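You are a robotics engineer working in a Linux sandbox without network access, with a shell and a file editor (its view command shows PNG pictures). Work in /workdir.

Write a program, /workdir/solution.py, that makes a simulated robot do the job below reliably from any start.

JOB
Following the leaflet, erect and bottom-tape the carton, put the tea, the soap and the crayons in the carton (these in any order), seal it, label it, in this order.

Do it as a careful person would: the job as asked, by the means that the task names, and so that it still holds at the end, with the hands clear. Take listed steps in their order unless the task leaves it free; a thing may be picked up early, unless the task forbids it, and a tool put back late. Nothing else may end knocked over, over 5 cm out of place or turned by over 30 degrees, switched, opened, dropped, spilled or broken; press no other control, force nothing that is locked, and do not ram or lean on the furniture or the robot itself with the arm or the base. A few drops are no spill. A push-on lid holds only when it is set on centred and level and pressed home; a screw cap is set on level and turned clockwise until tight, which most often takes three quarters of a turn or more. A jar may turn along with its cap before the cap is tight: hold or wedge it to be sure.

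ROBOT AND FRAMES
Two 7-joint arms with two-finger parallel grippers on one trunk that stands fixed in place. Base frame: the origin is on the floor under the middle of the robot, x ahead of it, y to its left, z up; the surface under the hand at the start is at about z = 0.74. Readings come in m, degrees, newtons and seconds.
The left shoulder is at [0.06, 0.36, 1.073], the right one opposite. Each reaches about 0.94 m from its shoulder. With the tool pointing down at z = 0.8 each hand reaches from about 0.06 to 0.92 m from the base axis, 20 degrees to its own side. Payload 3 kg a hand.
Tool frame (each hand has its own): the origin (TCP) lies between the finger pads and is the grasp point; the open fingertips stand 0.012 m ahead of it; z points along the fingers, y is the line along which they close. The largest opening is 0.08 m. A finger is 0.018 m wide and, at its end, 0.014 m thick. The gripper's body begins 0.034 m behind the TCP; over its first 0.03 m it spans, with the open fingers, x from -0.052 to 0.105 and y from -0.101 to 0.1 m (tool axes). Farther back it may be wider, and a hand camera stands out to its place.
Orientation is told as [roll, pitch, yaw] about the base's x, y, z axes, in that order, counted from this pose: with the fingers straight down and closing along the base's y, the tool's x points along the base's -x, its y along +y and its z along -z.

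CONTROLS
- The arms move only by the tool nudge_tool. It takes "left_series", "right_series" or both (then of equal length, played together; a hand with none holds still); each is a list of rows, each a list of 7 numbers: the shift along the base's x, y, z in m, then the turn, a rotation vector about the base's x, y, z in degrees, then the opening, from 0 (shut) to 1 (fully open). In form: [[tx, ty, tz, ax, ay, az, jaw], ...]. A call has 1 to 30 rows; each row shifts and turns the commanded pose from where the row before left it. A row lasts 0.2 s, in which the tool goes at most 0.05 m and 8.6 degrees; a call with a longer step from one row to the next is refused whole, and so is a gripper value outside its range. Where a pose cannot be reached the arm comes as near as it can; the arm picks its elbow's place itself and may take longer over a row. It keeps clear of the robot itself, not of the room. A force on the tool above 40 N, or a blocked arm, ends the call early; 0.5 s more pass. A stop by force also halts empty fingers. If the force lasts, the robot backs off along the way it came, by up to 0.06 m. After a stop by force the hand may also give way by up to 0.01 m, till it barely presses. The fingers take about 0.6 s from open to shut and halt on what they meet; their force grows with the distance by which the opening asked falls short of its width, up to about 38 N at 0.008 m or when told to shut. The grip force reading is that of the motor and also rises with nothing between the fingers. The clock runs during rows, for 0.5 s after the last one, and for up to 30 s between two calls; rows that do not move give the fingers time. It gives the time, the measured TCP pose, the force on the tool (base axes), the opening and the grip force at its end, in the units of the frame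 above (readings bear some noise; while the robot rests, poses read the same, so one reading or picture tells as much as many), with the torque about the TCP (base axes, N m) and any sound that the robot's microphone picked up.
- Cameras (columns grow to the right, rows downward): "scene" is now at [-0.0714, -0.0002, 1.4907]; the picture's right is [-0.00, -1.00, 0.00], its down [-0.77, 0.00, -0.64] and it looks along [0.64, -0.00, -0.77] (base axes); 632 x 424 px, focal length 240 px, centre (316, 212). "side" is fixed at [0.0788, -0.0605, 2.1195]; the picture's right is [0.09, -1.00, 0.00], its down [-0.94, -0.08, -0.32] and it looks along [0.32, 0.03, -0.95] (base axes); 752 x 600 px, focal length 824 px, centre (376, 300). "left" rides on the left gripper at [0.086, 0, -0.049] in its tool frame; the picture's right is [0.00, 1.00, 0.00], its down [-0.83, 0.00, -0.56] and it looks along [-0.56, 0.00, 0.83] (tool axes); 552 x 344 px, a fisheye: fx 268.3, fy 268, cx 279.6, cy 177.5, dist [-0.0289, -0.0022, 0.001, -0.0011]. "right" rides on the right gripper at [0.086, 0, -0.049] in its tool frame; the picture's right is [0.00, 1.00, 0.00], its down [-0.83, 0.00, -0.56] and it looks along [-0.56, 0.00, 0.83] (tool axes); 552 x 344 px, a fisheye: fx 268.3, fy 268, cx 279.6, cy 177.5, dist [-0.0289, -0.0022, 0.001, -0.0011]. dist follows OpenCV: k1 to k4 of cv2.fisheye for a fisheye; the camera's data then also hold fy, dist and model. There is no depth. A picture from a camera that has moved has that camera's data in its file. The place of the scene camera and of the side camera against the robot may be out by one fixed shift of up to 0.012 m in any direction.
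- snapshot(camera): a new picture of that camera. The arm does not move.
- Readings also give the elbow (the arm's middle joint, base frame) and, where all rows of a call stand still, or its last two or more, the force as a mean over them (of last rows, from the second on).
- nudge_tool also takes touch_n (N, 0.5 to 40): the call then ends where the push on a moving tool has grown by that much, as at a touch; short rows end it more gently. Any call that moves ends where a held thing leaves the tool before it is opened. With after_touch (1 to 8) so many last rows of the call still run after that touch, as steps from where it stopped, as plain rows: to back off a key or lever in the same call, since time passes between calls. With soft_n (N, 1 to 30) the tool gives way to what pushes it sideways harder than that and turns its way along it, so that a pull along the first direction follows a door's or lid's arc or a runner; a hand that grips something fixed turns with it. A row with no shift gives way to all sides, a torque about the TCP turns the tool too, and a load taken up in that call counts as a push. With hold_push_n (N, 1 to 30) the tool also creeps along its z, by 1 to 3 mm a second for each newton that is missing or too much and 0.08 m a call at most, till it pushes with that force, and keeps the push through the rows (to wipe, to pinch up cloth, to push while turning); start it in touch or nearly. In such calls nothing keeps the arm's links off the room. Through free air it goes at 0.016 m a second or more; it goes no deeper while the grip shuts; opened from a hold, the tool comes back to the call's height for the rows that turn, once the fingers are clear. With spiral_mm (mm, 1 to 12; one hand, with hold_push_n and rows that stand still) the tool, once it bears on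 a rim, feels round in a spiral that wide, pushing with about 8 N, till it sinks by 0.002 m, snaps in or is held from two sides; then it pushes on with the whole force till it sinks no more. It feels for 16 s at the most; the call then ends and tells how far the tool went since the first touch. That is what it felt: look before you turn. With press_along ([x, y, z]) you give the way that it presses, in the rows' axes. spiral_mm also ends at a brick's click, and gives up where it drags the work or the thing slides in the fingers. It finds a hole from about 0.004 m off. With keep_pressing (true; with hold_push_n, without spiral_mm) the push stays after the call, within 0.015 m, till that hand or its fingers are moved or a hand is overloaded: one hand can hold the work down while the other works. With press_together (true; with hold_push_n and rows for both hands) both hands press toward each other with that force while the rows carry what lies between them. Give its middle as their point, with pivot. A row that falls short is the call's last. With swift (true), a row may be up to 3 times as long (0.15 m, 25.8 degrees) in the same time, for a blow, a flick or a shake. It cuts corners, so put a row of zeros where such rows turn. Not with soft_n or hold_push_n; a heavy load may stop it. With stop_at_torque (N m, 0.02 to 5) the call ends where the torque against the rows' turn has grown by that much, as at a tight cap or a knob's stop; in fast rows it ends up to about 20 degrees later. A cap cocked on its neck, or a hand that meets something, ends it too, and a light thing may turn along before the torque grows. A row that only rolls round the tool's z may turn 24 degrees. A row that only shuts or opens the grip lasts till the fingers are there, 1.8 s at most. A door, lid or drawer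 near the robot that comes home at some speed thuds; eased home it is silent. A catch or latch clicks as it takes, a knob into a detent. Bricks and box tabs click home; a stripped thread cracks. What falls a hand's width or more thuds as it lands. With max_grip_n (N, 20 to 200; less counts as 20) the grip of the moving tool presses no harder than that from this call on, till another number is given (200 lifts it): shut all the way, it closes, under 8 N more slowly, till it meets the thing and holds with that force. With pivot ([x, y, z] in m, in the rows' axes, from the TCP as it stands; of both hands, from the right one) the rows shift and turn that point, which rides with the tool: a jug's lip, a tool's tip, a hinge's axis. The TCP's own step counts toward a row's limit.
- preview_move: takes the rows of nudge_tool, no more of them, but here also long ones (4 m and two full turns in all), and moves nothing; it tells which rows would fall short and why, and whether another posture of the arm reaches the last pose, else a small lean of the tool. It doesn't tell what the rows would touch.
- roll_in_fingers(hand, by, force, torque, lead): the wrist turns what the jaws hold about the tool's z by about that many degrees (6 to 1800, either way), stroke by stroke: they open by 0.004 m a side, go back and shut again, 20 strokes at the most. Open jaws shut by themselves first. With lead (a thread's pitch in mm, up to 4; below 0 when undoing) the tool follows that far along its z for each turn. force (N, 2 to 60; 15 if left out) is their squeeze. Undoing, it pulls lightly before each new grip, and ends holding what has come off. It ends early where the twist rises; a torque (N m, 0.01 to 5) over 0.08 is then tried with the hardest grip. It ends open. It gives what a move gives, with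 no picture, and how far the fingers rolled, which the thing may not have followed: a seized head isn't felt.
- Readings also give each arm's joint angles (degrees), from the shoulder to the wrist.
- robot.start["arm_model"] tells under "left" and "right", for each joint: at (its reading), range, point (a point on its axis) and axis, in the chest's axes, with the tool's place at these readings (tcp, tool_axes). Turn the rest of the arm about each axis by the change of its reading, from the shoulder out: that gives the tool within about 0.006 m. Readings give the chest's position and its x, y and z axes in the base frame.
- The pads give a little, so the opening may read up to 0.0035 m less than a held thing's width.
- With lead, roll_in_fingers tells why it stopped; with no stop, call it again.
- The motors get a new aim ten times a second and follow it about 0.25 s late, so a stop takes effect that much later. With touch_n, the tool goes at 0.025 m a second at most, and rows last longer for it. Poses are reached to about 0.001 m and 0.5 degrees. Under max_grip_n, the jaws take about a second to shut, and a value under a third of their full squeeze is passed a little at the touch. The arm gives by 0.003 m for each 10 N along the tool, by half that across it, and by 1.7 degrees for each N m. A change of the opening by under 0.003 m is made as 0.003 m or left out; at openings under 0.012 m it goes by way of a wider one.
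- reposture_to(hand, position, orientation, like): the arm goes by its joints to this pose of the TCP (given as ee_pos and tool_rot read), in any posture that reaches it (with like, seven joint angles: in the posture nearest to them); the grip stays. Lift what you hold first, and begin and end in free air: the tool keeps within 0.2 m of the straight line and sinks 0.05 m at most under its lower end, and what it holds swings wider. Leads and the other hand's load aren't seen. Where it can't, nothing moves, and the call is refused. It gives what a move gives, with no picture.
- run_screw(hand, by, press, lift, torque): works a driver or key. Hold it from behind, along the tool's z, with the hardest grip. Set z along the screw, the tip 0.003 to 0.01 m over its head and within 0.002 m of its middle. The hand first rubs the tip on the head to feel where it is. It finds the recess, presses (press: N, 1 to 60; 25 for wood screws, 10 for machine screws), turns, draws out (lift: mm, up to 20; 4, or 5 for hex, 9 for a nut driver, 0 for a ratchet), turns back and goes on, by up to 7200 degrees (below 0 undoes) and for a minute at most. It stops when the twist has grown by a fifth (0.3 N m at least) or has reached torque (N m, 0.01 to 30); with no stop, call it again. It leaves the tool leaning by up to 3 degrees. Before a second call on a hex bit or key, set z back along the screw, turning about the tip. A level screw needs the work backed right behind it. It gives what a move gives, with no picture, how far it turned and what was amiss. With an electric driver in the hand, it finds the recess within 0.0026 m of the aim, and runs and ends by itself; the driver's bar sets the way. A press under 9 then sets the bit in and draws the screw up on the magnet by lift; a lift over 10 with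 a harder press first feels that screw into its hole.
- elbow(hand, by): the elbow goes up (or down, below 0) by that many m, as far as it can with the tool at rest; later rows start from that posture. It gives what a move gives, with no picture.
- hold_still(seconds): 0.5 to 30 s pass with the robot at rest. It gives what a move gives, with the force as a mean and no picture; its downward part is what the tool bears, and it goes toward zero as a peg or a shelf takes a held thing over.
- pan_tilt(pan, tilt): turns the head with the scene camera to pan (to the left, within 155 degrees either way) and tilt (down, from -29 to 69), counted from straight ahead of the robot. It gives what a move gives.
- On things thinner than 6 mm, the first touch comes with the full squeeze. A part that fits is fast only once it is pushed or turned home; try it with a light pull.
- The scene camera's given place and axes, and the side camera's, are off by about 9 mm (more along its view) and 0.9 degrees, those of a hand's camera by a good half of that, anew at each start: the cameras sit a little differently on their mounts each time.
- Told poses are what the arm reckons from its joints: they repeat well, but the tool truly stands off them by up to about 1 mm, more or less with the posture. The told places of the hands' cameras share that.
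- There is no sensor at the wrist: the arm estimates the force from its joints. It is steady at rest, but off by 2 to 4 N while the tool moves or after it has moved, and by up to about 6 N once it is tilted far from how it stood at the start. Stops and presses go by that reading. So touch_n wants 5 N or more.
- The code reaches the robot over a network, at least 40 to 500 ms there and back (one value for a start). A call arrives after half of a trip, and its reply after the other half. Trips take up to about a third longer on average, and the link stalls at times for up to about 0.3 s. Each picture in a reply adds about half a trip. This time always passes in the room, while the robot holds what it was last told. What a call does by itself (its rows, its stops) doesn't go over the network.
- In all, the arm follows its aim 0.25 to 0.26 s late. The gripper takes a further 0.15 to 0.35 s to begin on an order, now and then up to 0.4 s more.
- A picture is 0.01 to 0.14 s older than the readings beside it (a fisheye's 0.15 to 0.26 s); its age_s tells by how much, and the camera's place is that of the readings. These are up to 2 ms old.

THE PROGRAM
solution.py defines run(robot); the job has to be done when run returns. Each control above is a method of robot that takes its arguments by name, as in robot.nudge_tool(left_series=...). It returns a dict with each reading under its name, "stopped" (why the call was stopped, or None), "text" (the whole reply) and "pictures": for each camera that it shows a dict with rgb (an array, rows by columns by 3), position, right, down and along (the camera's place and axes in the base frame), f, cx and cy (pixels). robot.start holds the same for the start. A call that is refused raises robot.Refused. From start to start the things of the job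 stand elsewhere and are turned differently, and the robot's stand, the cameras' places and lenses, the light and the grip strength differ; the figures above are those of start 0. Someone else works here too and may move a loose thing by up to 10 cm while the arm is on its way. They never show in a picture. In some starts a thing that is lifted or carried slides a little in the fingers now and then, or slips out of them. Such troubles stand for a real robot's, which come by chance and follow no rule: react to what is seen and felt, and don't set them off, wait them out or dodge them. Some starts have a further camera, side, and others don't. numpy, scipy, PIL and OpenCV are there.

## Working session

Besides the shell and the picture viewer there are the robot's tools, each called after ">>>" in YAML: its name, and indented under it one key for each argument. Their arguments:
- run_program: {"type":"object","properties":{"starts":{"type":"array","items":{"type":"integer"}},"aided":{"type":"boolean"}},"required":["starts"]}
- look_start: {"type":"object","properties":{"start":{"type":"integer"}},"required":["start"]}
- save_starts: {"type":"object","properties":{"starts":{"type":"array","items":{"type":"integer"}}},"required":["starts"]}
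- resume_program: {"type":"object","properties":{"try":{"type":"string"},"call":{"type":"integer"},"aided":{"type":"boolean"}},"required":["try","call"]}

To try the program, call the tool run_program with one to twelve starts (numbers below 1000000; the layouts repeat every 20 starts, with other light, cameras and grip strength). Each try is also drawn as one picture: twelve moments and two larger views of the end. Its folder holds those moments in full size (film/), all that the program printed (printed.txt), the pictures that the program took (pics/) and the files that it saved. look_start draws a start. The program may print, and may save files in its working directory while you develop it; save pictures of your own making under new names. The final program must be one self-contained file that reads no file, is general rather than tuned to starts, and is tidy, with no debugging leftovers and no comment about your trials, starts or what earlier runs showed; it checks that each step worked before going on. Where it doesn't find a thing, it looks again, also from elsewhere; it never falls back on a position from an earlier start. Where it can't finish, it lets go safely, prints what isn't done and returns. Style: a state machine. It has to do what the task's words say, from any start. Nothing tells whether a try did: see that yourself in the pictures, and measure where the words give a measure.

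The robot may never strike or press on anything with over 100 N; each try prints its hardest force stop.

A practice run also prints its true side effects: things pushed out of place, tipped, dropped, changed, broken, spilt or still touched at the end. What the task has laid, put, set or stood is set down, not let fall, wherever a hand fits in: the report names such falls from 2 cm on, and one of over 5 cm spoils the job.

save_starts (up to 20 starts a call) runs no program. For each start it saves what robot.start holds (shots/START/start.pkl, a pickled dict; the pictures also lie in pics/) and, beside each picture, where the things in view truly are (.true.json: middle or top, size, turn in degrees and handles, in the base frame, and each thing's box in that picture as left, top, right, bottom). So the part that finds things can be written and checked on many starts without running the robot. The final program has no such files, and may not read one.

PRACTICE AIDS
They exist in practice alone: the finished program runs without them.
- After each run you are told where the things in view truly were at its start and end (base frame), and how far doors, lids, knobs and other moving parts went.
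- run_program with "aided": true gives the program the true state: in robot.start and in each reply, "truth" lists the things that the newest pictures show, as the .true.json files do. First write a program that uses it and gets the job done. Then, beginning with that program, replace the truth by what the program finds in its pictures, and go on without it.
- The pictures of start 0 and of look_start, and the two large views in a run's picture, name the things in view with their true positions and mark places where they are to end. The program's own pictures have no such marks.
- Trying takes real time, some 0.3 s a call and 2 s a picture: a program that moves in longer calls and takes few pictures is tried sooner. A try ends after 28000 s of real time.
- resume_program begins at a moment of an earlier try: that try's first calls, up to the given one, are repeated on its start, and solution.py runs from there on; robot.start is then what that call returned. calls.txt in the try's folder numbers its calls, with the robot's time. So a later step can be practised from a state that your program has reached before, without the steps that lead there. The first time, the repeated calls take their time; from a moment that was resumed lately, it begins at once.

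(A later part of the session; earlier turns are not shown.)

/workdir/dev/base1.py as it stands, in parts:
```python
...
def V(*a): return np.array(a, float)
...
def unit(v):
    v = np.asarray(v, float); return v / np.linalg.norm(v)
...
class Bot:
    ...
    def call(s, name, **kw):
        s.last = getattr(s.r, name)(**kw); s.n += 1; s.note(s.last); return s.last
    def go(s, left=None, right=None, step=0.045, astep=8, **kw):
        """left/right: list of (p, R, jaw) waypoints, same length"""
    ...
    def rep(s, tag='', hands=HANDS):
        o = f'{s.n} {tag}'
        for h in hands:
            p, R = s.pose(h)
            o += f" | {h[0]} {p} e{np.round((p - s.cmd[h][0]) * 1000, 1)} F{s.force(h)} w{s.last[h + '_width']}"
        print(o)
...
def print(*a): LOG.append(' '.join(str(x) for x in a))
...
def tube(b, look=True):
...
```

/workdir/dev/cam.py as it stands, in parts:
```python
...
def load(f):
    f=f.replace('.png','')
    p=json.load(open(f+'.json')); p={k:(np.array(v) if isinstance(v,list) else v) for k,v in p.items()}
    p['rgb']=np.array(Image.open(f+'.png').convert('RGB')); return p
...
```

View /tmp/a.png

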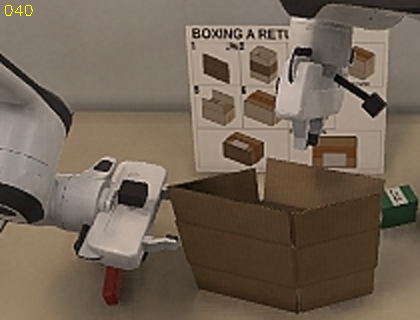

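```bash
cd /workdir; ls; ls dev runs; cat dev/base1.py
```

```text
L
M
S
dev
pics
runs
shots
solution.py
start0
dev:
base0.py
base1.py
cam.py
dry.py
e1.py
e10.py
e11.py
e12.py
e13.py
e14.py
e15.py
e16.py
e2.py
e3.py
e4.py
e5.py
e6.py
e7.py
e8.py
e9.py
kin.py
lay.py
mont.py

runs:
002_start10
003_start10
004_start10
005_start10
006_start10
007_start10
008_start10
009_start14
010_start14
011_start14
012_start10
013_start10
014_start10
015_start10
016_start10
017_start10
018_start10
019_start10
020_start10
021_start10
022_start10
023_start10
024_start10
import numpy as np, cv2, pickle
from scipy.spatial.transform import Rotation as Rot
np.set_printoptions(precision=4, suppress=True, linewidth=200)
R0 = np.diag([-1.0, 1.0, -1.0])
UP = np.array([0, 0, 1.0])
HANDS = ('left', 'right')
def V(*a): return np.array(a, float)
def rpy(r, p, y): return Rot.from_euler('xyz', [r, p, y], degrees=True).as_matrix() @ R0
def rot(axis, deg): return Rot.from_rotvec(unit(axis) * np.radians(deg)).as_matrix()
def unit(v):
    v = np.asarray(v, float); return v / np.linalg.norm(v)
def tool(z, x):
    z = unit(z); x = np.array(x, float); x = unit(x - z * (x @ z)); return np.stack([x, np.cross(z, x), z], 1)
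def sind(a): return np.sin(np.radians(a))
def cosd(a): return np.cos(np.radians(a))
CAM_P = np.array([0.086, 0, -0.049]); CAM_R = np.array([[0, 1, 0], [-0.827, 0, -0.562], [-0.562, 0, 0.827]]).T
def look_pose(eye, target, down):
    al = unit(np.array(target) - eye); d = np.array(down, float); d = unit(d - al * (d @ al)); r = np.cross(d, al)
    R = np.stack([r, d, al], 1) @ CAM_R.T
    R = Rot.from_matrix(R).as_matrix()
    return np.array(eye) - R @ CAM_P, R
class Bot:
    def __init__(s, robot):
        s.r = robot; s.last = robot.start; s.T = {}; s.n = 0
        s.jaw = {h: min(1, robot.start[h + '_width'] / 0.08) if robot.start[h + '_grasp_force'] < 5 else 0.0 for h in HANDS}
        s.cmd = {h: s.pose(h) for h in HANDS}
        s.note(robot.start)
    def note(s, r):
        for t in r.get('truth') or []: s.T[t['name']] = t
    def pose(s, h): return np.array(s.last[h + '_ee_pos']), rpy(*s.last[h + '_tool_rot'])
    def force(s, h): return np.array(s.last[h + '_wrist_force'])
    def snap(s, c):
        r = s.r.snapshot(camera=c); s.n += 1; s.note(r); return r['pictures'][c]
    def call(s, name, **kw):
        s.last = getattr(s.r, name)(**kw); s.n += 1; s.note(s.last); return s.last
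    def go(s, left=None, right=None, step=0.045, astep=8, **kw):
        """left/right: list of (p, R, jaw) waypoints, same length"""
        W = {h: w for h, w in (('left', left), ('right', right)) if w is not None}
        rows = {h: [] for h in W}
        for i in range(len(next(iter(W.values())))):
            D = {}; n = 1
            for h in W:
                p, R, j = (list(W[h][i]) + [None, None])[:3]
                p0, Ra = s.cmd[h]
                p = p0 if p is None else np.array(p, float); R = Ra if R is None else R
                if j is not None: s.jaw[h] = j
                d = p - p0; rv = Rot.from_matrix(R @ Ra.T).as_rotvec(degrees=True)
                n = int(max(n, np.ceil(np.linalg.norm(d) / step), np.ceil(np.linalg.norm(rv) / astep)))
                D[h] = d, rv; s.cmd[h] = p, R
            for h in W: rows[h] += [[*map(float, D[h][0] / n), *map(float, D[h][1] / n), float(s.jaw[h])]] * n
        N = len(rows[h])
        for k in range(0, N, 30):
            s.call('nudge_tool', **{h + '_series': rows[h][k:k + 30] for h in W}, **kw)
            extra = [l for l in s.last['text'].split('\n') if not l.startswith(('left_', 'right_', 'chest', 'head', 'time', 'stops so')) and 'allow a turn' not in l]
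            if extra and not s.last['stopped']: print('  #', s.n, extra)
            if s.last['stopped']:
                print('  STOP', s.n, s.last['stopped'][:90])
                if 'touch_n' not in kw: raise RuntimeError('STOP')
                for h in W: s.cmd[h] = s.pose(h)
                return False
        if any('out of reach' in k for k in s.last):
            raise RuntimeError('SHORT')
            for h in W: s.cmd[h] = s.pose(h)
            return False
        return True
    def move(s, h, p=None, R=None, jaw=None, **kw): return s.go(**{h: [(p, R, jaw)]}, **kw)
    def rep(s, tag='', hands=HANDS):
        o = f'{s.n} {tag}'
        for h in hands:
            p, R = s.pose(h)
            o += f" | {h[0]} {p} e{np.round((p - s.cmd[h][0]) * 1000, 1)} F{s.force(h)} w{s.last[h + '_width']}"
        print(o)
    def carton(s, tag=''):
        ab = lambda n: ''.join(w[0] for w in n.split()[1:3])
        print('   ', tag, ' '.join(f"{ab(n)}={t['now']:.0f}" for n, t in sorted(s.T.items(), key=lambda q: q[0].split()[2:3]) if 'now' in t), s.T['carton inside'].get('top'), s.T['carton inside'].get('yaw'))
import builtins, traceback
LOG = []
def print(*a): LOG.append(' '.join(str(x) for x in a))
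def run(robot):
    try: main(Bot(robot))
    except Exception: print(traceback.format_exc())
    open('log.txt', 'w').write('\n'.join(LOG) + '\n')
def gunR(d, a):
    gx = cosd(a) * d - sind(a) * UP; gz = np.cross(d, UP)
    return np.stack([gx, np.cross(gz, gx), gz], 1)
ROLLER = V(0.177, -0.037, 0.003)
def gunP(p, a, d=V(-1, 0, 0)):
    G = gunR(d, a); return p - G @ ROLLER, G @ R0
def lean(u, t, cam=-1):
    u = unit(u); return tool(u * sind(t) - UP * cosd(t), cam * (u * cosd(t) + UP * sind(t)))
def at(p, R, off=(0, 0, 0.012)): return p - R @ np.array(off, float), R
def tube(b, look=True):
    if look: b.T = {}; b.snap('scene'); b.snap('side')
    T = b.T; w = {k: np.array(T[f'carton {k} wall']['centre']) for k in ('left', 'right', 'back') if f'carton {k} wall' in T}
    k = next(iter(w)); t = T[f'carton {k} wall']; th = t['now'] if k != 'back' else 180 - t['now']; yc = -unit(t['axis'])
    yaw = T['carton inside']['yaw']; xc = V(cosd(yaw), sind(yaw), 0); zc = np.cross(xc, yc); s = cosd(th) * xc + sind(th) * zc
    if 'left' in w and 'right' in w: xc = unit((w['right'] - w['left']) * V(1, 1, 0))
    m = np.mean([w[k] + {'left': 0.1 * xc, 'right': -0.1 * xc, 'back': -0.07 * s}[k] for k in w], 0)
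    print('   tube', m, 'yaw', round(np.degrees(np.arctan2(xc[1], xc[0])), 1), 'th', th, 'axis', yc, ' '.join(f"{''.join(w[0] for w in n.split()[1:3])}={t['now']:.0f}" for n, t in sorted(T.items(), key=lambda q: q[0].split()[::-1]) if 'flap' in n))
    return V(m[0], m[1], 0.74), xc, th
```

```bash
cd /workdir; cat dev/e8.py; echo ------; cat dev/e13.py; echo ------; cat dev/e15.py; echo -----; cat dev/e16.py; cat L M S
```

```text
def gunR(d, a):
    gx = cosd(a) * d - sind(a) * UP; gz = np.cross(d, UP)
    return np.stack([gx, np.cross(gz, gx), gz], 1)
def main(b):
    g = V(0.634, 0.454, 0.769); G = rot(UP, 10)
    grip = V(-0.035, -0.02, -0.003)
    R = G @ R0
    b.move('left', g + G @ grip + UP * 0.1, R, 0.7); b.snap('left')
    b.move('left', g + G @ grip, R, 0.7); b.rep()
    b.move('left', jaw=0.0); b.rep(); b.snap('left')
    b.move('left', g + G @ grip + UP * 0.1, step=0.02); b.rep(); b.snap('left'); print(b.T['red tape gun'], b.last['left_ft_torque'])
    b.move('left', V(0.55, 0.42, 1.05)); b.rep(); print(b.T['red tape gun'], b.last['left_ft_torque'])
    roller = V(0.147, -0.052, 0)
    def P(p, a, d=V(-1, 0, 0)):
        G = gunR(d, a); return p + G @ (grip - roller), G @ R0
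    b.move('left', V(0.55, 0.35, 1.1), rpy(0, 0, -90))
    b.move('left', *P(V(0.5, 0.15, 0.92), 90)); b.rep(); b.snap('scene'); print(b.T['red tape gun'], b.last['left_ft_torque'], b.last['left_joint angles'])
    b.move('right', *look_pose(V(0.5, -0.03, 1.0), V(0.5, 0.15, 0.92), V(0, 0, 1))); b.snap('right')
    b.move('left', *P(V(0.5, 0.15, 0.92), 60, V(-0.7071, -0.7071, 0))); b.snap('right'); print(b.T['red tape gun'], b.last['left_ft_torque'], b.last['left_joint angles'])
    b.move('left', *P(V(0.5, 0.15, 0.92), 60)); b.snap('scene'); b.snap('side')
------
def main(b):
    c = V(0.639, 0.247, 0.74); ex = V(cosd(-88), sind(-88), 0); ey = np.cross(UP, ex)
    C = lambda x, y, z: c + x * ex + y * ey + z * UP
    RA = lean(ex, 26); RG = lambda t: tool(ey * sind(t) - UP * cosd(t), ex)
    b.go(left=[([0.5, 0.45, 1.05], rpy(0, 0, -88), 0.7)], right=[([0.5, -0.2, 1.0], RG(15), 0.75)])
    b.snap('side'); b.snap('scene')
    xg = 0.12; pad = (0, 0.03, 0.005)
    b.go(left=[at(C(-0.01, 0, 0.1), RA), at(C(-0.01, 0, 0.02), RA)], right=[at(C(xg, -0.133, 0.1), RG(15), pad), at(C(xg, -0.133, 0.012), RG(15), pad)])
    b.move('left', *at(C(-0.01, 0, 0.003), RA), step=0.004); b.rep(); b.carton()
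    P = lambda a, t, r: at(C(xg, -0.051 - r * cosd(a), 0.009 + r * sind(a)), RG(t), pad)
    for a, t, r in ((3, 15, 0.066), (12, 15, 0.066), (25, 15, 0.066), (40, 18, 0.066), (55, 22, 0.066), (65, 25, 0.064), (65, 25, 0.042)):
        b.move('right', *P(a, t, r), step=0.006); b.rep(a, ['right']); b.carton()
    b.move('right', C(xg, -0.049 - 0.047 * cosd(65), 0.01 + 0.047 * sind(65)), jaw=0.0, step=0.008); b.move('right'); b.rep(); b.carton()
    b.go(left=[(b.cmd['left'][0] + UP * 0.06,), (C(-0.2, 0, 0.16), lean(ex, 50), 1.0)]); b.carton()
    b.move('right', b.cmd['right'][0] + UP * 0.08, RG(15), step=0.02); b.carton()
    m = V(0.55, 0.12, 0.74)
    def S(th, a=28, dz=0):
        xc = rot(UP, -th / 2) @ V(0, -1, 0); zc = np.cross(UP, xc); w = -cosd(th) * xc - sind(th) * zc
        B0 = m - 0.1 * xc - 0.07 * w; f = cosd(a) * UP + sind(a) * zc
        G = B0 + 0.08 * xc + (0.172 + dz) * UP + 0.047 * f + 0.002 * zc, tool(-f, xc)
        n = cosd(th) * zc - sind(th) * xc
        F = at(B0 + 0.115 * w + 0.004 * n + 0.15 * UP, lean(V(0, -1, 0), 70), (0, 0.04, 0.011))
        return G, F
    b.move('right', *S(3, dz=0.03)[0], step=0.02); b.rep(); b.carton(); b.snap('scene')
    for n in ('back top', 'back bottom', 'left top'): print(b.T.get(f'carton {n} flap',{}).get('pivot'))
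    b.move('right', *S(3)[0], step=0.01); b.rep(); b.carton()
    F = S(-8)[1]
    b.go(left=[(F[0] + V(0, 0.08, 0), F[1]), F], step=0.02); b.snap('left')
    t0 = 3
    for th in (20, 45, 70, 90, 110, 125, 140):
        W = [S(t) for t in np.linspace(t0, th, 5)]; t0 = th
        b.go(right=[w[0] for w in W], left=[w[1] for w in W], step=0.006); b.rep(th); b.carton(b.last['right_ft_torque'])
        if th in (45, 90, 140): b.snap('scene')
------
m = V(0.55, 0.12, 0.74)
def S(th, a=28, dz=0.003, s=0.115):
    xc = rot(UP, -th / 2) @ V(0, -1, 0); zc = np.cross(UP, xc); w = -cosd(th) * xc - sind(th) * zc
    B0 = m - 0.1 * xc - 0.07 * w; f = cosd(a) * UP + sind(a) * zc
    G = B0 + 0.08 * xc + (0.172 + dz) * UP + 0.047 * f + 0.002 * zc, tool(-f, xc)
    n = cosd(th) * zc - sind(th) * xc
    F = at(B0 + s * w + 0.004 * n + 0.18 * UP, lean(V(0, -1, 0), 78), (0, 0.04, 0.011))
    return G, F
def main(b):
    b.snap('scene'); b.snap('side')
    G, F = S(3)
    b.go(left=[(F[0] + V(0.02, 0.08, 0), F[1]), (F[0] + V(0.02, 0, 0), F[1])], right=[G, G], step=0.02)
    W = [S(t) for t in np.linspace(3, 90, 10)]
    b.go(right=[w[0] for w in W], left=[w[1] for w in W], step=0.008); b.rep(); b.call('hold_still', seconds=2); tube(b)
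    W = [S(t) for t in np.linspace(90, 35, 6)]
    b.go(right=[w[0] for w in W], left=[w[1] for w in W], step=0.008); tube(b, 0)
    b.move('right', jaw=0.5); b.move('right', b.cmd['right'][0] + UP * 0.07)
    c, xc, th = tube(b)
    u = rot(UP, th / 2) @ xc
    def Q(t, back=0.0, s=0.033):
        v = np.cross(UP, u); e = u * (0.17 - s) * cosd(t / 2) - v * 0.03 * sind(t / 2) + u * (0.0035 * sind(t / 2) + back)
        j = min(1, (2 * s * sind(t / 2) + 0.007 * cosd(t / 2)) / 0.08)
        return at(c - e + 0.15 * UP, lean(u, 80)) + (j,), at(c + e + 0.15 * UP, lean(-u, 80, 1)) + (j,)
    l, r = Q(th, 0.045)
    b.go(left=[l[:2] + (1,)] * 2, right=[(r[0] + UP * 0.17, lean(-u, 20, 1), 1), r[:2]])
    t0 = th
    for t1 in (th, 90, 130, 155):
        W = [Q(t) for t in np.linspace(t0, t1, 6)]; t0 = t1
        b.go(left=[w[0] for w in W], right=[w[1] for w in W], step=0.008); b.rep(t1); tube(b, t1 > 150)
    b.call('hold_still', seconds=5)
    W = [Q(t) for t in np.linspace(t0, 70, 8)]
    b.go(left=[w[0] for w in W], right=[w[1] for w in W], step=0.008); tube(b)
-----
def main(b):
    c, xc, th = tube(b)
    diag = lambda t: np.sqrt(0.04 + 0.0196 + 0.056 * cosd(t))
    u = unit(0.2 * xc + 0.14 * rot(UP, th) @ xc)
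    def Q(t, back=0.0):
        e = u * (diag(t) / 2 + 0.001 + back); w = rot(UP, np.interp(t, (110, 160), (0, 20))) @ u
        return at(c - e + 0.15 * UP, lean(w, 80)) + (0.0,), at(c + e + 0.15 * UP, lean(-w, 80, 1)) + (0.0,)
    l, r = Q(th, 0.03)
    b.go(left=[l[:2] + (1,), l], right=[(r[0] + UP * 0.17, lean(-u, 20, 1), 0), r[:2]])
    t0 = th
    for t1, hold in ((th, 0), (90, 0), (130, 0), (150, 4), (70, 0), (158, 4), (70, 0), (165, 4), (70, 0)):
        W = [Q(t) for t in np.linspace(t0, t1, 6)]; t0 = t1
        b.go(left=[w[0] for w in W], right=[w[1] for w in W], step=0.008); b.rep(t1)
        if hold: b.call('hold_still', seconds=hold)
        tube(b, t1 == 158)
    tube(b)
#!/bin/bash
d=$(ls -d /workdir/runs/* | sort -V | tail -1); echo $d; cat $(find $d -name log.txt)
d=$(ls -d /workdir/runs/* | tail -1); python3 /workdir/dev/mont.py ${1:-3} ${2:-0.8} $(ls $d/pics/*${3}*.png | grep -v /000_)
python3 - "$@" <<'PY'
import sys,glob; sys.path.insert(0,'/workdir/dev')
from cam import *
d=sorted(glob.glob('/workdir/runs/*'))[-1]; ims=[]
for f in sorted(glob.glob(d+'/pics/*_scene.png'))[-int(sys.argv[1]):]:
    im=cv2.resize(load(f)['rgb'][80:240,150:360],None,fx=2,fy=2,interpolation=cv2.INTER_CUBIC); cv2.putText(im,f[-13:-10],(3,15),0,0.5,(255,255,0)); ims.append(im)
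show(ims,min(4,len(ims)))
PY
```

View /workdir/start0/pics/000_scene.png

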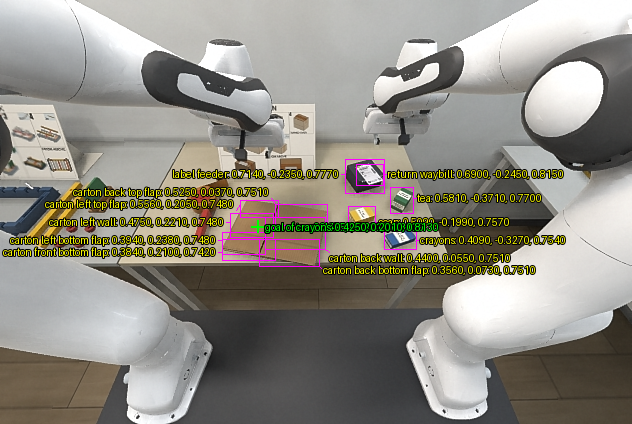

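View /workdir/start0/pics/000_side.png

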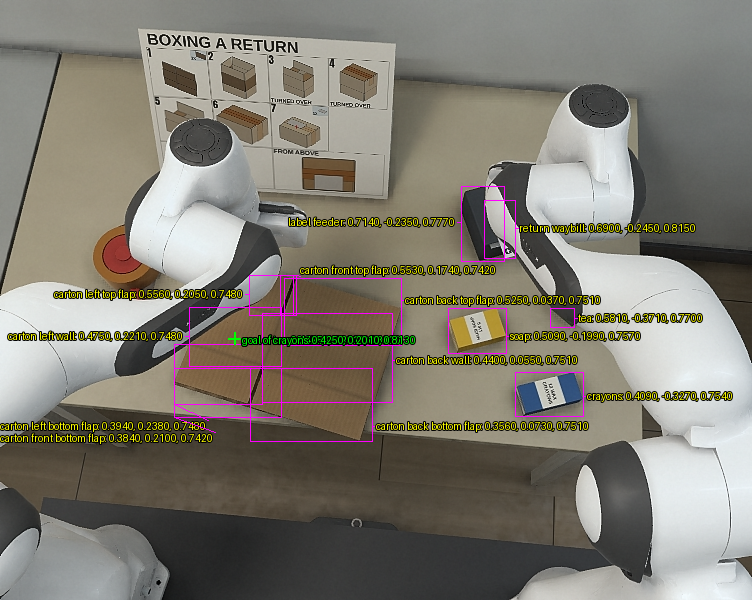

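```bash
cd /workdir; cat dev/cam.py; cat dev/kin.py; cat dev/dry.py; python3 -c "
import json
for t in json.load(open('shots/10/pics/000_side.true.json')): print(t)
"; cat runs/024_start10/calls.txt | cut -c1-150 | tail -22
```

```text
import numpy as np, cv2, json
from PIL import Image
def load(f):
    f=f.replace('.png','')
    p=json.load(open(f+'.json')); p={k:(np.array(v) if isinstance(v,list) else v) for k,v in p.items()}
    p['rgb']=np.array(Image.open(f+'.png').convert('RGB')); return p
def project(p,X):
    d=np.asarray(X,float)-p['position']; x,y,z=d@p['right'],d@p['down'],d@p['along']
    if p.get('model')=='fisheye':
        r=np.hypot(x,y)+1e-12; t=np.arctan2(r,z); k=p['dist']; td=t*(1+k[0]*t**2+k[1]*t**4+k[2]*t**6+k[3]*t**8)
        return np.stack([p['cx']+p['f']*td*x/r,p['cy']+p['fy']*td*y/r],-1)
    return np.stack([p['cx']+p['f']*x/z,p['cy']+p.get('fy',p['f'])*y/z],-1)
def ray(p,uv):
    uv=np.asarray(uv,float); x=(uv[...,0]-p['cx'])/p['f']; y=(uv[...,1]-p['cy'])/p.get('fy',p['f'])
    if p.get('model')=='fisheye':
        td=np.hypot(x,y)+1e-12; t=td.copy(); k=p['dist']
        for _ in range(10): t=td/(1+k[0]*t**2+k[1]*t**4+k[2]*t**6+k[3]*t**8)
        v=np.stack([np.sin(t)*x/td,np.sin(t)*y/td,np.cos(t)],-1)
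    else: v=np.stack([x,y,np.ones_like(x)],-1); v/=np.linalg.norm(v,axis=-1,keepdims=True)
    return v@np.stack([p['right'],p['down'],p['along']])
def ortho(p,o,ex,ey,xr,yr,res,grid=0.01):
    xs=np.arange(*xr,res); ys=np.arange(yr[1],yr[0],-res)
    X=np.array(o)+xs[None,:,None]*np.array(ex)+ys[:,None,None]*np.array(ey)
    uv=project(p,X).astype(np.float32); im=cv2.remap(p['rgb'],uv[...,0],uv[...,1],cv2.INTER_CUBIC)
    im=(255*(im/255.)**0.6).astype(np.uint8)
    if grid:
        for gx in np.arange(np.ceil(xr[0]/grid),xr[1]/grid):
            cv2.putText(im,str(int(round(gx*grid*100))),(int((gx*grid-xr[0])/res)-5,10),0,0.35,(255,255,0))
            for gy in np.arange(np.ceil(yr[0]/grid),yr[1]/grid):
                cv2.circle(im,(int((gx*grid-xr[0])/res),int((yr[1]-gy*grid)/res)),1,(0,255,255),-1)
        for gy in np.arange(np.ceil(yr[0]/grid),yr[1]/grid): cv2.putText(im,str(int(round(gy*grid*100))),(0,int((yr[1]-gy*grid)/res)+4),0,0.35,(255,255,0))
    return im
def tri(obs):
    A=np.zeros((3,3)); b=np.zeros(3)
    for p,uv in obs:
        d=ray(p,uv); M=np.eye(3)-np.outer(d,d); A+=M; b+=M@p['position']
    return np.linalg.solve(A,b)
def show(ims,cols=1):
    w=max(i.shape[1] for i in ims); h=max(i.shape[0] for i in ims)
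    W=np.zeros((h*((len(ims)+cols-1)//cols),w*cols,3),np.uint8)
    for k,i in enumerate(ims): W[(k//cols)*h:(k//cols)*h+i.shape[0],(k%cols)*w:(k%cols)*w+i.shape[1]]=i if i.ndim==3 else i[...,None]
    Image.fromarray(W).save('/tmp/a.png')
def crop(p,u,v,r,s):
    im=p['rgb'][max(0,v-r):v+r,max(0,u-r):u+r]; im=(255*(im/255.)**0.5).astype(np.uint8)
    return cv2.resize(im,None,fx=s,fy=s,interpolation=cv2.INTER_CUBIC)
import numpy as np, pickle, cv2
from scipy.spatial.transform import Rotation as Rot
def axis_turn(a, t):
    K = np.array([[0, -a[2], a[1]], [a[2], 0, -a[0]], [-a[1], a[0], 0]])
    return np.eye(3) + np.sin(t) * K + (1 - np.cos(t)) * K @ K
def hand_spheres(width):
    S = []
    for y in (-0.08, -0.055, -0.028, 0, 0.028, 0.055, 0.08):
        S += [(0, y, -0.056, 0.023), (0, y * 0.95, -0.087, 0.026)]
    S += [(-0.032, 0, -0.063, 0.027), (0.09, 0, -0.068, 0.022), (0.055, 0, -0.085, 0.012), (0, 0, -0.135, 0.046), (0, 0, -0.18, 0.046), (0, 0, -0.235, 0.05)]
    for s in (-1, 1):
        S += [(0, s * (width / 2 + 0.007), 0.003, 0.009), (0, s * (width / 2 + 0.016), -0.022, 0.011)]
    return np.array(S)
class Kin:
    def __init__(s, start, h):
        m = start['arm_model'][h]; c = np.array(start['chest position'])
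        s.q0 = np.array(m['at']); s.lim = np.array(m['range']); s.P = np.array(m['point']) + c
        s.A = np.array(m['axis']); s.A /= np.linalg.norm(s.A, axis=1, keepdims=True)
        s.tcp = np.array(m['tcp']) + c; s.R = Rot.from_matrix(np.array(m['tool_axes']).T).as_matrix(); s.h = h
    def fk(s, q):
        R = np.eye(3); t = np.zeros(3); P = []; A = []
        for p, a, d in zip(s.P, s.A, np.radians(q - s.q0)):
            P.append(R @ p + t); A.append(R @ a); Q = axis_turn(a, d)
            t = t + R @ (p - Q @ p); R = R @ Q
        return R @ s.tcp + t, R @ s.R, np.array(P), np.array(A)
    def ik(s, q, p, R, n=30):
        q = np.array(q, float)
        for _ in range(n):
            p1, R1, P, A = s.fk(q)
            e = np.r_[p - p1, 0.3 * Rot.from_matrix(R @ R1.T).as_rotvec()]
            if np.linalg.norm(e) < 2e-4: break
            J = np.c_[np.cross(A, p1 - P), 0.3 * A].T
            w = np.ones(7)
            for _ in range(3):
                Jw = J * w; dq = np.degrees(w * (Jw.T @ np.linalg.solve(Jw @ Jw.T + 1e-4 * np.eye(6), e)))
                dq *= min(1, 12 / np.abs(dq).max())
                out = ((q + dq < s.lim[:, 0]) | (q + dq > s.lim[:, 1])) & (w > 0.5)
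                if not out.any(): break
                w[out] = 0.02
            q = np.clip(q + dq, s.lim[:, 0], s.lim[:, 1])
        return q, np.linalg.norm(e)
    def spheres(s, q, width=0.0):
        p, R, P, A = s.fk(np.array(q, float))
        H = hand_spheres(width); S = [np.c_[H[:, :3] @ R.T + p, H[:, 3]]]
        S.append([[*(p + R @ np.array([0, y, -0.135])), 0.022] for y in (-0.08, -0.055, 0.055, 0.08)])
        f = A[4] * np.sign(A[4] @ (P[4] - P[3])); a6 = A[5] * (1 if s.h == 'right' else -1); W = P[4]
        L = [(W, 0.052), (W + 0.045 * a6, 0.052), (W + 0.08 * a6, 0.05), (W + 0.08 * a6 - 0.06 * f, 0.04), (W + 0.07 * a6 - 0.12 * f, 0.04), (W + 0.035 * a6 - 0.18 * f, 0.05),
             (W - 0.23 * f, 0.06), (W - 0.3 * f, 0.06), (P[3] + 0.05 * A[3], 0.065), (P[3] - 0.05 * A[3], 0.065), ((W + p - R[:, 2] * 0.207) / 2, 0.05)]
        L += [(P[1] + (P[2] - P[1]) * k, 0.065) for k in (0.25, 0.5, 0.75)] + [(P[1] + A[1] * k, 0.07) for k in (-0.06, 0.06)]
        S.append([[*c, r] for c, r in L])
        return np.vstack(S)
def gap(S1, S2):
    D = np.linalg.norm(S1[:, None, :3] - S2[None, :, :3], axis=2) - S1[:, None, 3] - S2[None, :, 3]
    return D.min()
if __name__ == '__main__':
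    from cam import *
    ims = []
    for i, c in ((5, 'side'), (2, 'side'), (0, 'scene'), (16, 'side')):
        st = pickle.load(open(f'../shots/{i}/start.pkl', 'rb')); pic = st['pictures'][c]; im = pic['rgb'].copy()
        for h in ('left', 'right'):
            k = Kin(st, h)
            for S in k.spheres(st[h + '_joint angles'], 0.08):
                z = (S[:3] - pic['position']) @ pic['along']
                if z > 0.1: cv2.circle(im, tuple(map(int, project(pic, S[:3]))), int(S[3] * pic['f'] / z), (255, 0, 0), 1)
        ims.append(im)
    show(ims, 2)
"""kinematic dry run: dry.py start"""
import sys, pickle, json, glob, numpy as np, os
from kin import *
R0 = np.diag([-1.0, 1.0, -1.0])
class Fake:
    class Refused(Exception): pass
    def __init__(s, i):
        s.start = pickle.load(open(f'/workdir/shots/{i}/start.pkl', 'rb')); T = {}
        for f in glob.glob(f'/workdir/shots/{i}/pics/*.true.json'):
            for t in json.load(open(f))['things']: T[t['name']] = t
        s.start['truth'] = list(T.values()); s.H = ('left', 'right'); s.n = 0
        s.k = {h: Kin(s.start, h) for h in s.H}; s.q = {h: s.k[h].q0.copy() for h in s.H}
        s.c = {h: s.k[h].fk(s.q[h])[:2] for h in s.H}; s.w = {h: 0.08 for h in s.H}
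    def reply(s):
        r = dict(s.start); r['text'] = 'time'
        for h in s.H:
            p, R = s.k[h].fk(s.q[h])[:2]; r[h + '_ee_pos'] = list(p); r[h + '_tool_rot'] = list(Rot.from_matrix(R @ R0).as_euler('xyz', degrees=True))
            r[h + '_joint angles'] = list(s.q[h]); r[h + '_width'] = s.w[h]
        return r
    def snapshot(s, camera): s.n += 1; return s.start
    def hold_still(s, seconds): s.n += 1; return s.reply()
    def nudge_tool(s, **kw):
        s.n += 1; rows = {h: kw[h + '_series'] for h in s.H if h + '_series' in kw}; g = 1; z = 1; err = 0; m = 999
        for i in range(len(next(iter(rows.values())))):
            for h in rows:
                r = np.array(rows[h][i]); s.c[h] = s.c[h][0] + r[:3], Rot.from_rotvec(r[3:6], degrees=True).as_matrix() @ s.c[h][1]; s.w[h] = 0.08 * r[6]
                s.q[h], e = s.k[h].ik(s.q[h], *s.c[h]); err = max(err, e); m = min(m, np.abs(s.q[h][:, None] - s.k[h].lim).min())
            S = [s.k[h].spheres(s.q[h], s.w[h]) for h in s.H]; g = min(g, gap(*S)); z = min(z, *[(a[:, 2] - a[:, 3])[a[:, 3] > 0.0115].min() - 0.74 for a in S])
        if g < 0.015 or z < 0.02 or err > 0.001 or m < 5 or '-v' in sys.argv:
            sys.stdout.write(f'call {s.n}: gap {g:.3f} table {z:.3f} err {err:.3f} lim {m:.0f} ' + ' '.join(str(np.round(s.q[h]).astype(int)) for h in rows) + '\n')
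        return s.reply()
if __name__ == '__main__':
    G = {}; exec(compile(open('/workdir/solution.py').read(), 'solution.py', 'exec'), G); os.chdir('/tmp'); G['run'](Fake(int(sys.argv[1])))
    t = open('/tmp/log.txt').read()
    if 'Traceback' in t: print(t[t.index('Traceback'):])
time_s
things
16 22.3 s nudge_tool
17 24.4 s nudge_tool
18 24.5 s snapshot
19 24.6 s snapshot
20 24.8 s snapshot
21 28.6 s nudge_tool
22 32.0 s nudge_tool
23 34.5 s hold_still
24 34.6 s snapshot
25 34.8 s snapshot
26 37.2 s nudge_tool
27 38.4 s nudge_tool
28 39.4 s nudge_tool
29 39.4 s snapshot
30 39.5 s snapshot
31 39.7 s snapshot
32 39.8 s snapshot
33 46.2 s nudge_tool
34 48.6 s nudge_tool
35 51.0 s nudge_tool
36 54.5 s nudge_tool
37 56.5 s nudge_tool
```

```bash
cd /workdir/dev; cat > e17.py <<'EOF'
def main(b):
    c, xc, th = tube(b); b.rep()
    pl, pr = b.cmd['left'][0], b.cmd['right'][0]; u = unit((pr - pl) * V(1, 1, 0))
    for hold in (0, 5, 20, 30):
        if hold: b.call('hold_still', seconds=hold)
        b.go(left=[(pl - u * 0.085,)], right=[(pr + u * 0.085,)], step=0.01); tube(b, 0)
        if hold == 30: break
        b.go(left=[(pl,)], right=[(pr,)], step=0.008); tube(b, 0); b.rep()
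    tube(b)
EOF
cat base1.py e17.py > ../solution.py; python3 -c "
import json
for t in json.load(open('../shots/10/pics/000_side.true.json'))['things']: print(t)
" | cut -c1-260
```

```text
{'name': 'tea', 'centre': [0.734, -0.096, 0.77], 'size': [0.05, 0.075, 0.06], 'yaw': 19.0, 'tilt': 0, 'foot_top_z': [0.74, 0.8], 'box': [404, 191, 474, 263]}
{'name': 'carton inside', 'top': [0.594, 0.245, 0.813], 'size': [0.188, 0.128], 'yaw': -88.0}
{'name': 'soap', 'centre': [0.515, -0.2, 0.757], 'size': [0.052, 0.085, 0.034], 'yaw': -90.0, 'tilt': 0, 'foot_top_z': [0.74, 0.774], 'box': [518, 340, 577, 417]}
{'name': 'crayons', 'centre': [0.497, -0.355, 0.754], 'size': [0.048, 0.1, 0.028], 'yaw': -38.0, 'tilt': 0, 'foot_top_z': [0.74, 0.768], 'box': [623, 339, 718, 414]}
{'name': 'return waybill', 'centre': [0.665, -0.24, 0.815], 'size': [0.066, 0.113, 0.0], 'yaw': -90.0, 'tilt': 0, 'foot_top_z': [0.814, 0.816], 'box': [533, 229, 592, 293]}
{'name': 'carton left bottom flap', 'centre': [0.555, 0.274, 0.748], 'handles': [[0.529, 0.251, 0.749]], 'moves': 'turns', 'axis': [0.04, -1.0, 0.03], 'pivot': [0.591, 0.275, 0.748], 'now': 0.0, 'shut_open': [90.0, 0.0], 'box': [152, 362, 226, 427]}
{'name': 'carton front bottom flap', 'centre': [0.552, 0.244, 0.742], 'handles': [[0.524, 0.275, 0.742]], 'moves': 'turns', 'axis': [-0.04, 1.0, 0.0], 'pivot': [0.588, 0.245, 0.742], 'now': 0.0, 'shut_open': [90.0, 0.0], 'box': [167, 366, 275, 431]}
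{'name': 'carton left wall', 'centre': [0.637, 0.277, 0.748], 'moves': 'turns', 'axis': [-1.0, -0.04, 0.0], 'pivot': [0.64, 0.207, 0.749], 'now': 2.0, 'shut_open': [90.0, 0.0], 'box': [109, 294, 221, 366]}
{'name': 'carton back bottom flap', 'centre': [0.557, 0.104, 0.751], 'handles': [[0.531, 0.071, 0.751]], 'moves': 'turns', 'axis': [0.04, -1.0, 0.0], 'pivot': [0.593, 0.105, 0.751], 'now': 0.0, 'shut_open': [90.0, 0.0], 'box': [224, 340, 384, 419]}
{'name': 'label feeder', 'centre': [0.691, -0.24, 0.777], 'size': [0.12, 0.118, 0.075], 'yaw': -90.0, 'tilt': 0, 'foot_top_z': [0.74, 0.815], 'box': [495, 193, 545, 292]}
{'name': 'carton right bottom flap', 'centre': [0.562, 0.074, 0.744], 'handles': [[0.534, 0.095, 0.743]], 'moves': 'turns', 'axis': [-0.04, 1.0, -0.03], 'pivot': [0.598, 0.075, 0.744], 'now': -0.0, 'shut_open': [90.0, 0.0]}
{'name': 'red tape gun', 'centre': [0.634, 0.454, 0.769], 'size': [0.307, 0.125, 0.058], 'yaw': 10.0, 'tilt': 0, 'foot_top_z': [0.74, 0.798], 'handles': [[0.545, 0.421, 0.769]], 'box': [7, 227, 58, 299]}
{'name': 'carton back wall', 'centre': [0.644, 0.107, 0.751], 'moves': 'turns', 'axis': [-1.0, -0.04, 0.0], 'pivot': [0.647, 0.007, 0.749], 'now': 178.0, 'shut_open': [90.0, 0.0], 'box': [213, 267, 378, 366]}
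{'name': 'carton left top flap', 'centre': [0.72, 0.28, 0.748], 'handles': [[0.747, 0.281, 0.748]], 'moves': 'turns', 'axis': [-0.04, 1.0, -0.03], 'pivot': [0.684, 0.279, 0.748], 'now': 0.0, 'shut_open': [90.0, 0.0], 'box': [109, 246, 213, 312]}
{'name': 'carton front top flap', 'centre': [0.725, 0.25, 0.742], 'handles': [[0.752, 0.251, 0.742]], 'moves': 'turns', 'axis': [0.04, -1.0, 0.0], 'pivot': [0.689, 0.249, 0.742], 'now': 0.0, 'shut_open': [90.0, 0.0], 'box': [110, 246, 216, 294]}
{'name': 'carton right wall', 'centre': [0.645, 0.077, 0.744], 'moves': 'turns', 'axis': [-1.0, -0.04, 0.0], 'pivot': [0.642, 0.147, 0.743], 'now': 2.0, 'shut_open': [90.0, 0.0]}
```

>>> resume_program:
  try: "024_start10"
  call: 36
  aided: true

```text
start 10: the program ran to its end; ended at 130 s after 14 calls; force stops 0; side effects: none; picture: runs/025_start10/film.png
truly, at the start (base frame, m): tea middle [0.734, -0.096, 0.77], turned 19.0 degrees; carton inside top [0.594, 0.245, 0.813], turned -88.0 degrees; soap middle [0.515, -0.2, 0.757], turned -90.0 degrees; crayons middle [0.497, -0.355, 0.754], turned -38.0 degrees; return waybill middle [0.665, -0.24, 0.815], turned -90.0 degrees; carton left bottom flap middle [0.555, 0.274, 0.748], turned to 0.0 degrees (shut 90.0, open 0.0); carton front bottom flap middle [0.552, 0.244, 0.742], turned to 0.0 degrees (shut 90.0, open 0.0); carton left wall middle [0.637, 0.277, 0.748], turned to 2.0 degrees (shut 90.0, open 0.0); carton back bottom flap middle [0.557, 0.104, 0.751], turned to 0.0 degrees (shut 90.0, open 0.0); label feeder middle [0.691, -0.24, 0.777], turned -90.0 degrees; carton right bottom flap middle [0.562, 0.074, 0.744], turned to -0.0 degrees (shut 90.0, open 0.0); red tape gun middle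 [0.634, 0.454, 0.769], turned 10.0 degrees; carton back wall middle [0.644, 0.107, 0.751], turned to 178.0 degrees (shut 90.0, open 0.0); carton left top flap middle [0.72, 0.28, 0.748], turned to 0.0 degrees (shut 90.0, open 0.0); carton front top flap middle [0.725, 0.25, 0.742], turned to 0.0 degrees (shut 90.0, open 0.0); carton right wall middle [0.645, 0.077, 0.744], turned to 2.0 degrees (shut 90.0, open 0.0)
truly, at the end (base frame, m): carton middle [0.478, 0.149, 0.861], turned -129.0 degrees; tea middle [0.734, -0.096, 0.77], turned 19.0 degrees; carton inside top [0.534, 0.104, 0.906], turned -129.0 degrees; soap middle [0.515, -0.2, 0.757], turned -90.0 degrees; crayons middle [0.497, -0.355, 0.754], turned -38.0 degrees; return waybill middle [0.665, -0.24, 0.815], turned -90.0 degrees; carton right wall middle [0.476, 0.032, 0.861], turned to 97.3 degrees (shut 90.0, open 0.0); carton left wall middle [0.603, 0.191, 0.861], turned to 97.3 degrees (shut 90.0, open 0.0); carton right bottom flap middle [0.475, 0.032, 0.944], turned to 0.0 degrees (shut 90.0, open 0.0); carton left bottom flap middle [0.603, 0.19, 0.944], turned to 1.3 degrees (shut 90.0, open 0.0); carton back wall middle [0.6, 0.073, 0.861], turned to 82.7 degrees (shut 90.0, open 0.0); carton back bottom flap middle [0.613, 0.064, 0.944], turned to -26.3 degrees (shut 90.0, open 0.0); carton right top flap middle [0.475, 0.032, 0.779], turned to 0.4 degrees (shut 90.0, open 0.0); carton left top flap middle [0.604, 0.191, 0.779], turned to -1.2 degrees (shut 90.0, open 0.0); carton front bottom flap middle [0.478, 0.149, 0.948], turned to 0.1 degrees (shut 90.0, open 0.0); carton back top flap middle [0.6, 0.074, 0.775], turned to 0.1 degrees (shut 90.0, open 0.0)
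truly, parts that move: carton left bottom flap turns from 90 (shut) to 0 (open) degrees: 0 at the start, 0 to 1.4 on the way, 1.3 at the end; carton front bottom flap turns from 90 (shut) to 0 (open) degrees: 0 at the start, 0 to 0.1 on the way, 0.1 at the end; carton left wall turns from 90 (shut) to 0 (open) degrees: 2 at the start, 2 to 134 on the way, 97.3 at the end; carton back bottom flap turns from 90 (shut) to 0 (open) degrees: 0 at the start, -26.3 to 0 on the way, -26.3 at the end; carton right bottom flap turns from 90 (shut) to 0 (open) degrees: -0 at the start, -0 to -0 on the way, 0 at the end; carton back wall turns from 90 (shut) to 0 (open) degrees: 178 at the start, 46 to 178 on the way, 82.7 at the end; carton left top flap turns from 90 (shut) to 0 (open) degrees: 0 at the start, -1.3 to 0 on the way, -1.2 at the end; carton front top flap turns from 90 (shut) to 0 (open) degrees: 0 at the start, 0 to 1.5 on the way, 0.7 at the end
```

```bash
cd /workdir; bash L
```

```text
/workdir/runs/025_start10
   tube [0.5384 0.1105 0.8617] yaw -136.2 th 133.3 axis [-0. -0. -1.] bb=-26 fb=0 lb=1 rb=0 bt=0 lt=-1 rt=0
2  | l [0.5412 0.2023 0.8923] e[0. 0. 0.] F[ 0.7  2.4 -0.8] w0.0 | r [0.538  0.0222 0.8914] e[0. 0. 0.] F[ 0.1 -1.3  0.7] w0.0
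   tube [0.539  0.1109 0.861 ] yaw -126.3 th 89.3 axis [-0. -0. -1.] bb=-26 fb=0 lb=1 rb=0 bt=0 lt=-1 rt=0
   tube [0.5387 0.1108 0.861 ] yaw -136.6 th 133.5 axis [-0. -0. -1.] bb=-26 fb=0 lb=1 rb=0 bt=0 lt=-1 rt=0
4  | l [0.5417 0.2015 0.8929] e[ 0.5 -0.8  0.6] F[ 0.9  1.8 -0.1] w0.0 | r [0.5377 0.0228 0.8917] e[-0.3  0.6  0.3] F[ 0.6 -2.9  2.4] w0.0
   tube [0.5406 0.1123 0.861 ] yaw -128.4 th 95.3 axis [-0. -0. -1.] bb=-26 fb=0 lb=1 rb=0 bt=0 ft=1 lt=-1 rt=0
   tube [0.5394 0.111  0.8613] yaw -137.2 th 133.9 axis [-0. -0. -1.] bb=-26 fb=0 lb=1 rb=0 bt=0 ft=1 lt=-1 rt=0
7  | l [0.5424 0.2009 0.8927] e[ 1.2 -1.4  0.4] F[ 1.6  1.9 -0.2] w0.0 | r [0.5365 0.0231 0.8915] e[-1.5  0.9  0.1] F[ 0.3 -3.5  1.1] w0.0
   tube [0.5399 0.1111 0.861 ] yaw -128.6 th 96.7 axis [-0. -0. -1.] bb=-26 fb=0 lb=1 rb=0 bt=0 ft=1 lt=-1 rt=0
   tube [0.5394 0.1106 0.8613] yaw -137.0 th 134.0 axis [-0. -0. -1.] bb=-26 fb=0 lb=1 rb=0 bt=0 ft=1 lt=-1 rt=0
10  | l [0.5432 0.2006 0.8927] e[ 2.  -1.7  0.4] F[ 2.   2.1 -0.1] w0.0 | r [0.5361 0.0228 0.8915] e[-1.9  0.6  0.1] F[ 0.8 -1.8  2.1] w0.0
   tube [0.5398 0.1109 0.861 ] yaw -128.6 th 97.3 axis [-0. -0. -1.] bb=-26 fb=0 lb=1 rb=0 bt=0 ft=1 lt=-1 rt=0
   tube [0.5398 0.1109 0.861 ] yaw -128.6 th 97.3 axis [-0. -0. -1.] bb=-26 fb=0 lb=1 rb=0 bt=0 ft=1 lt=-1 rt=0
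```

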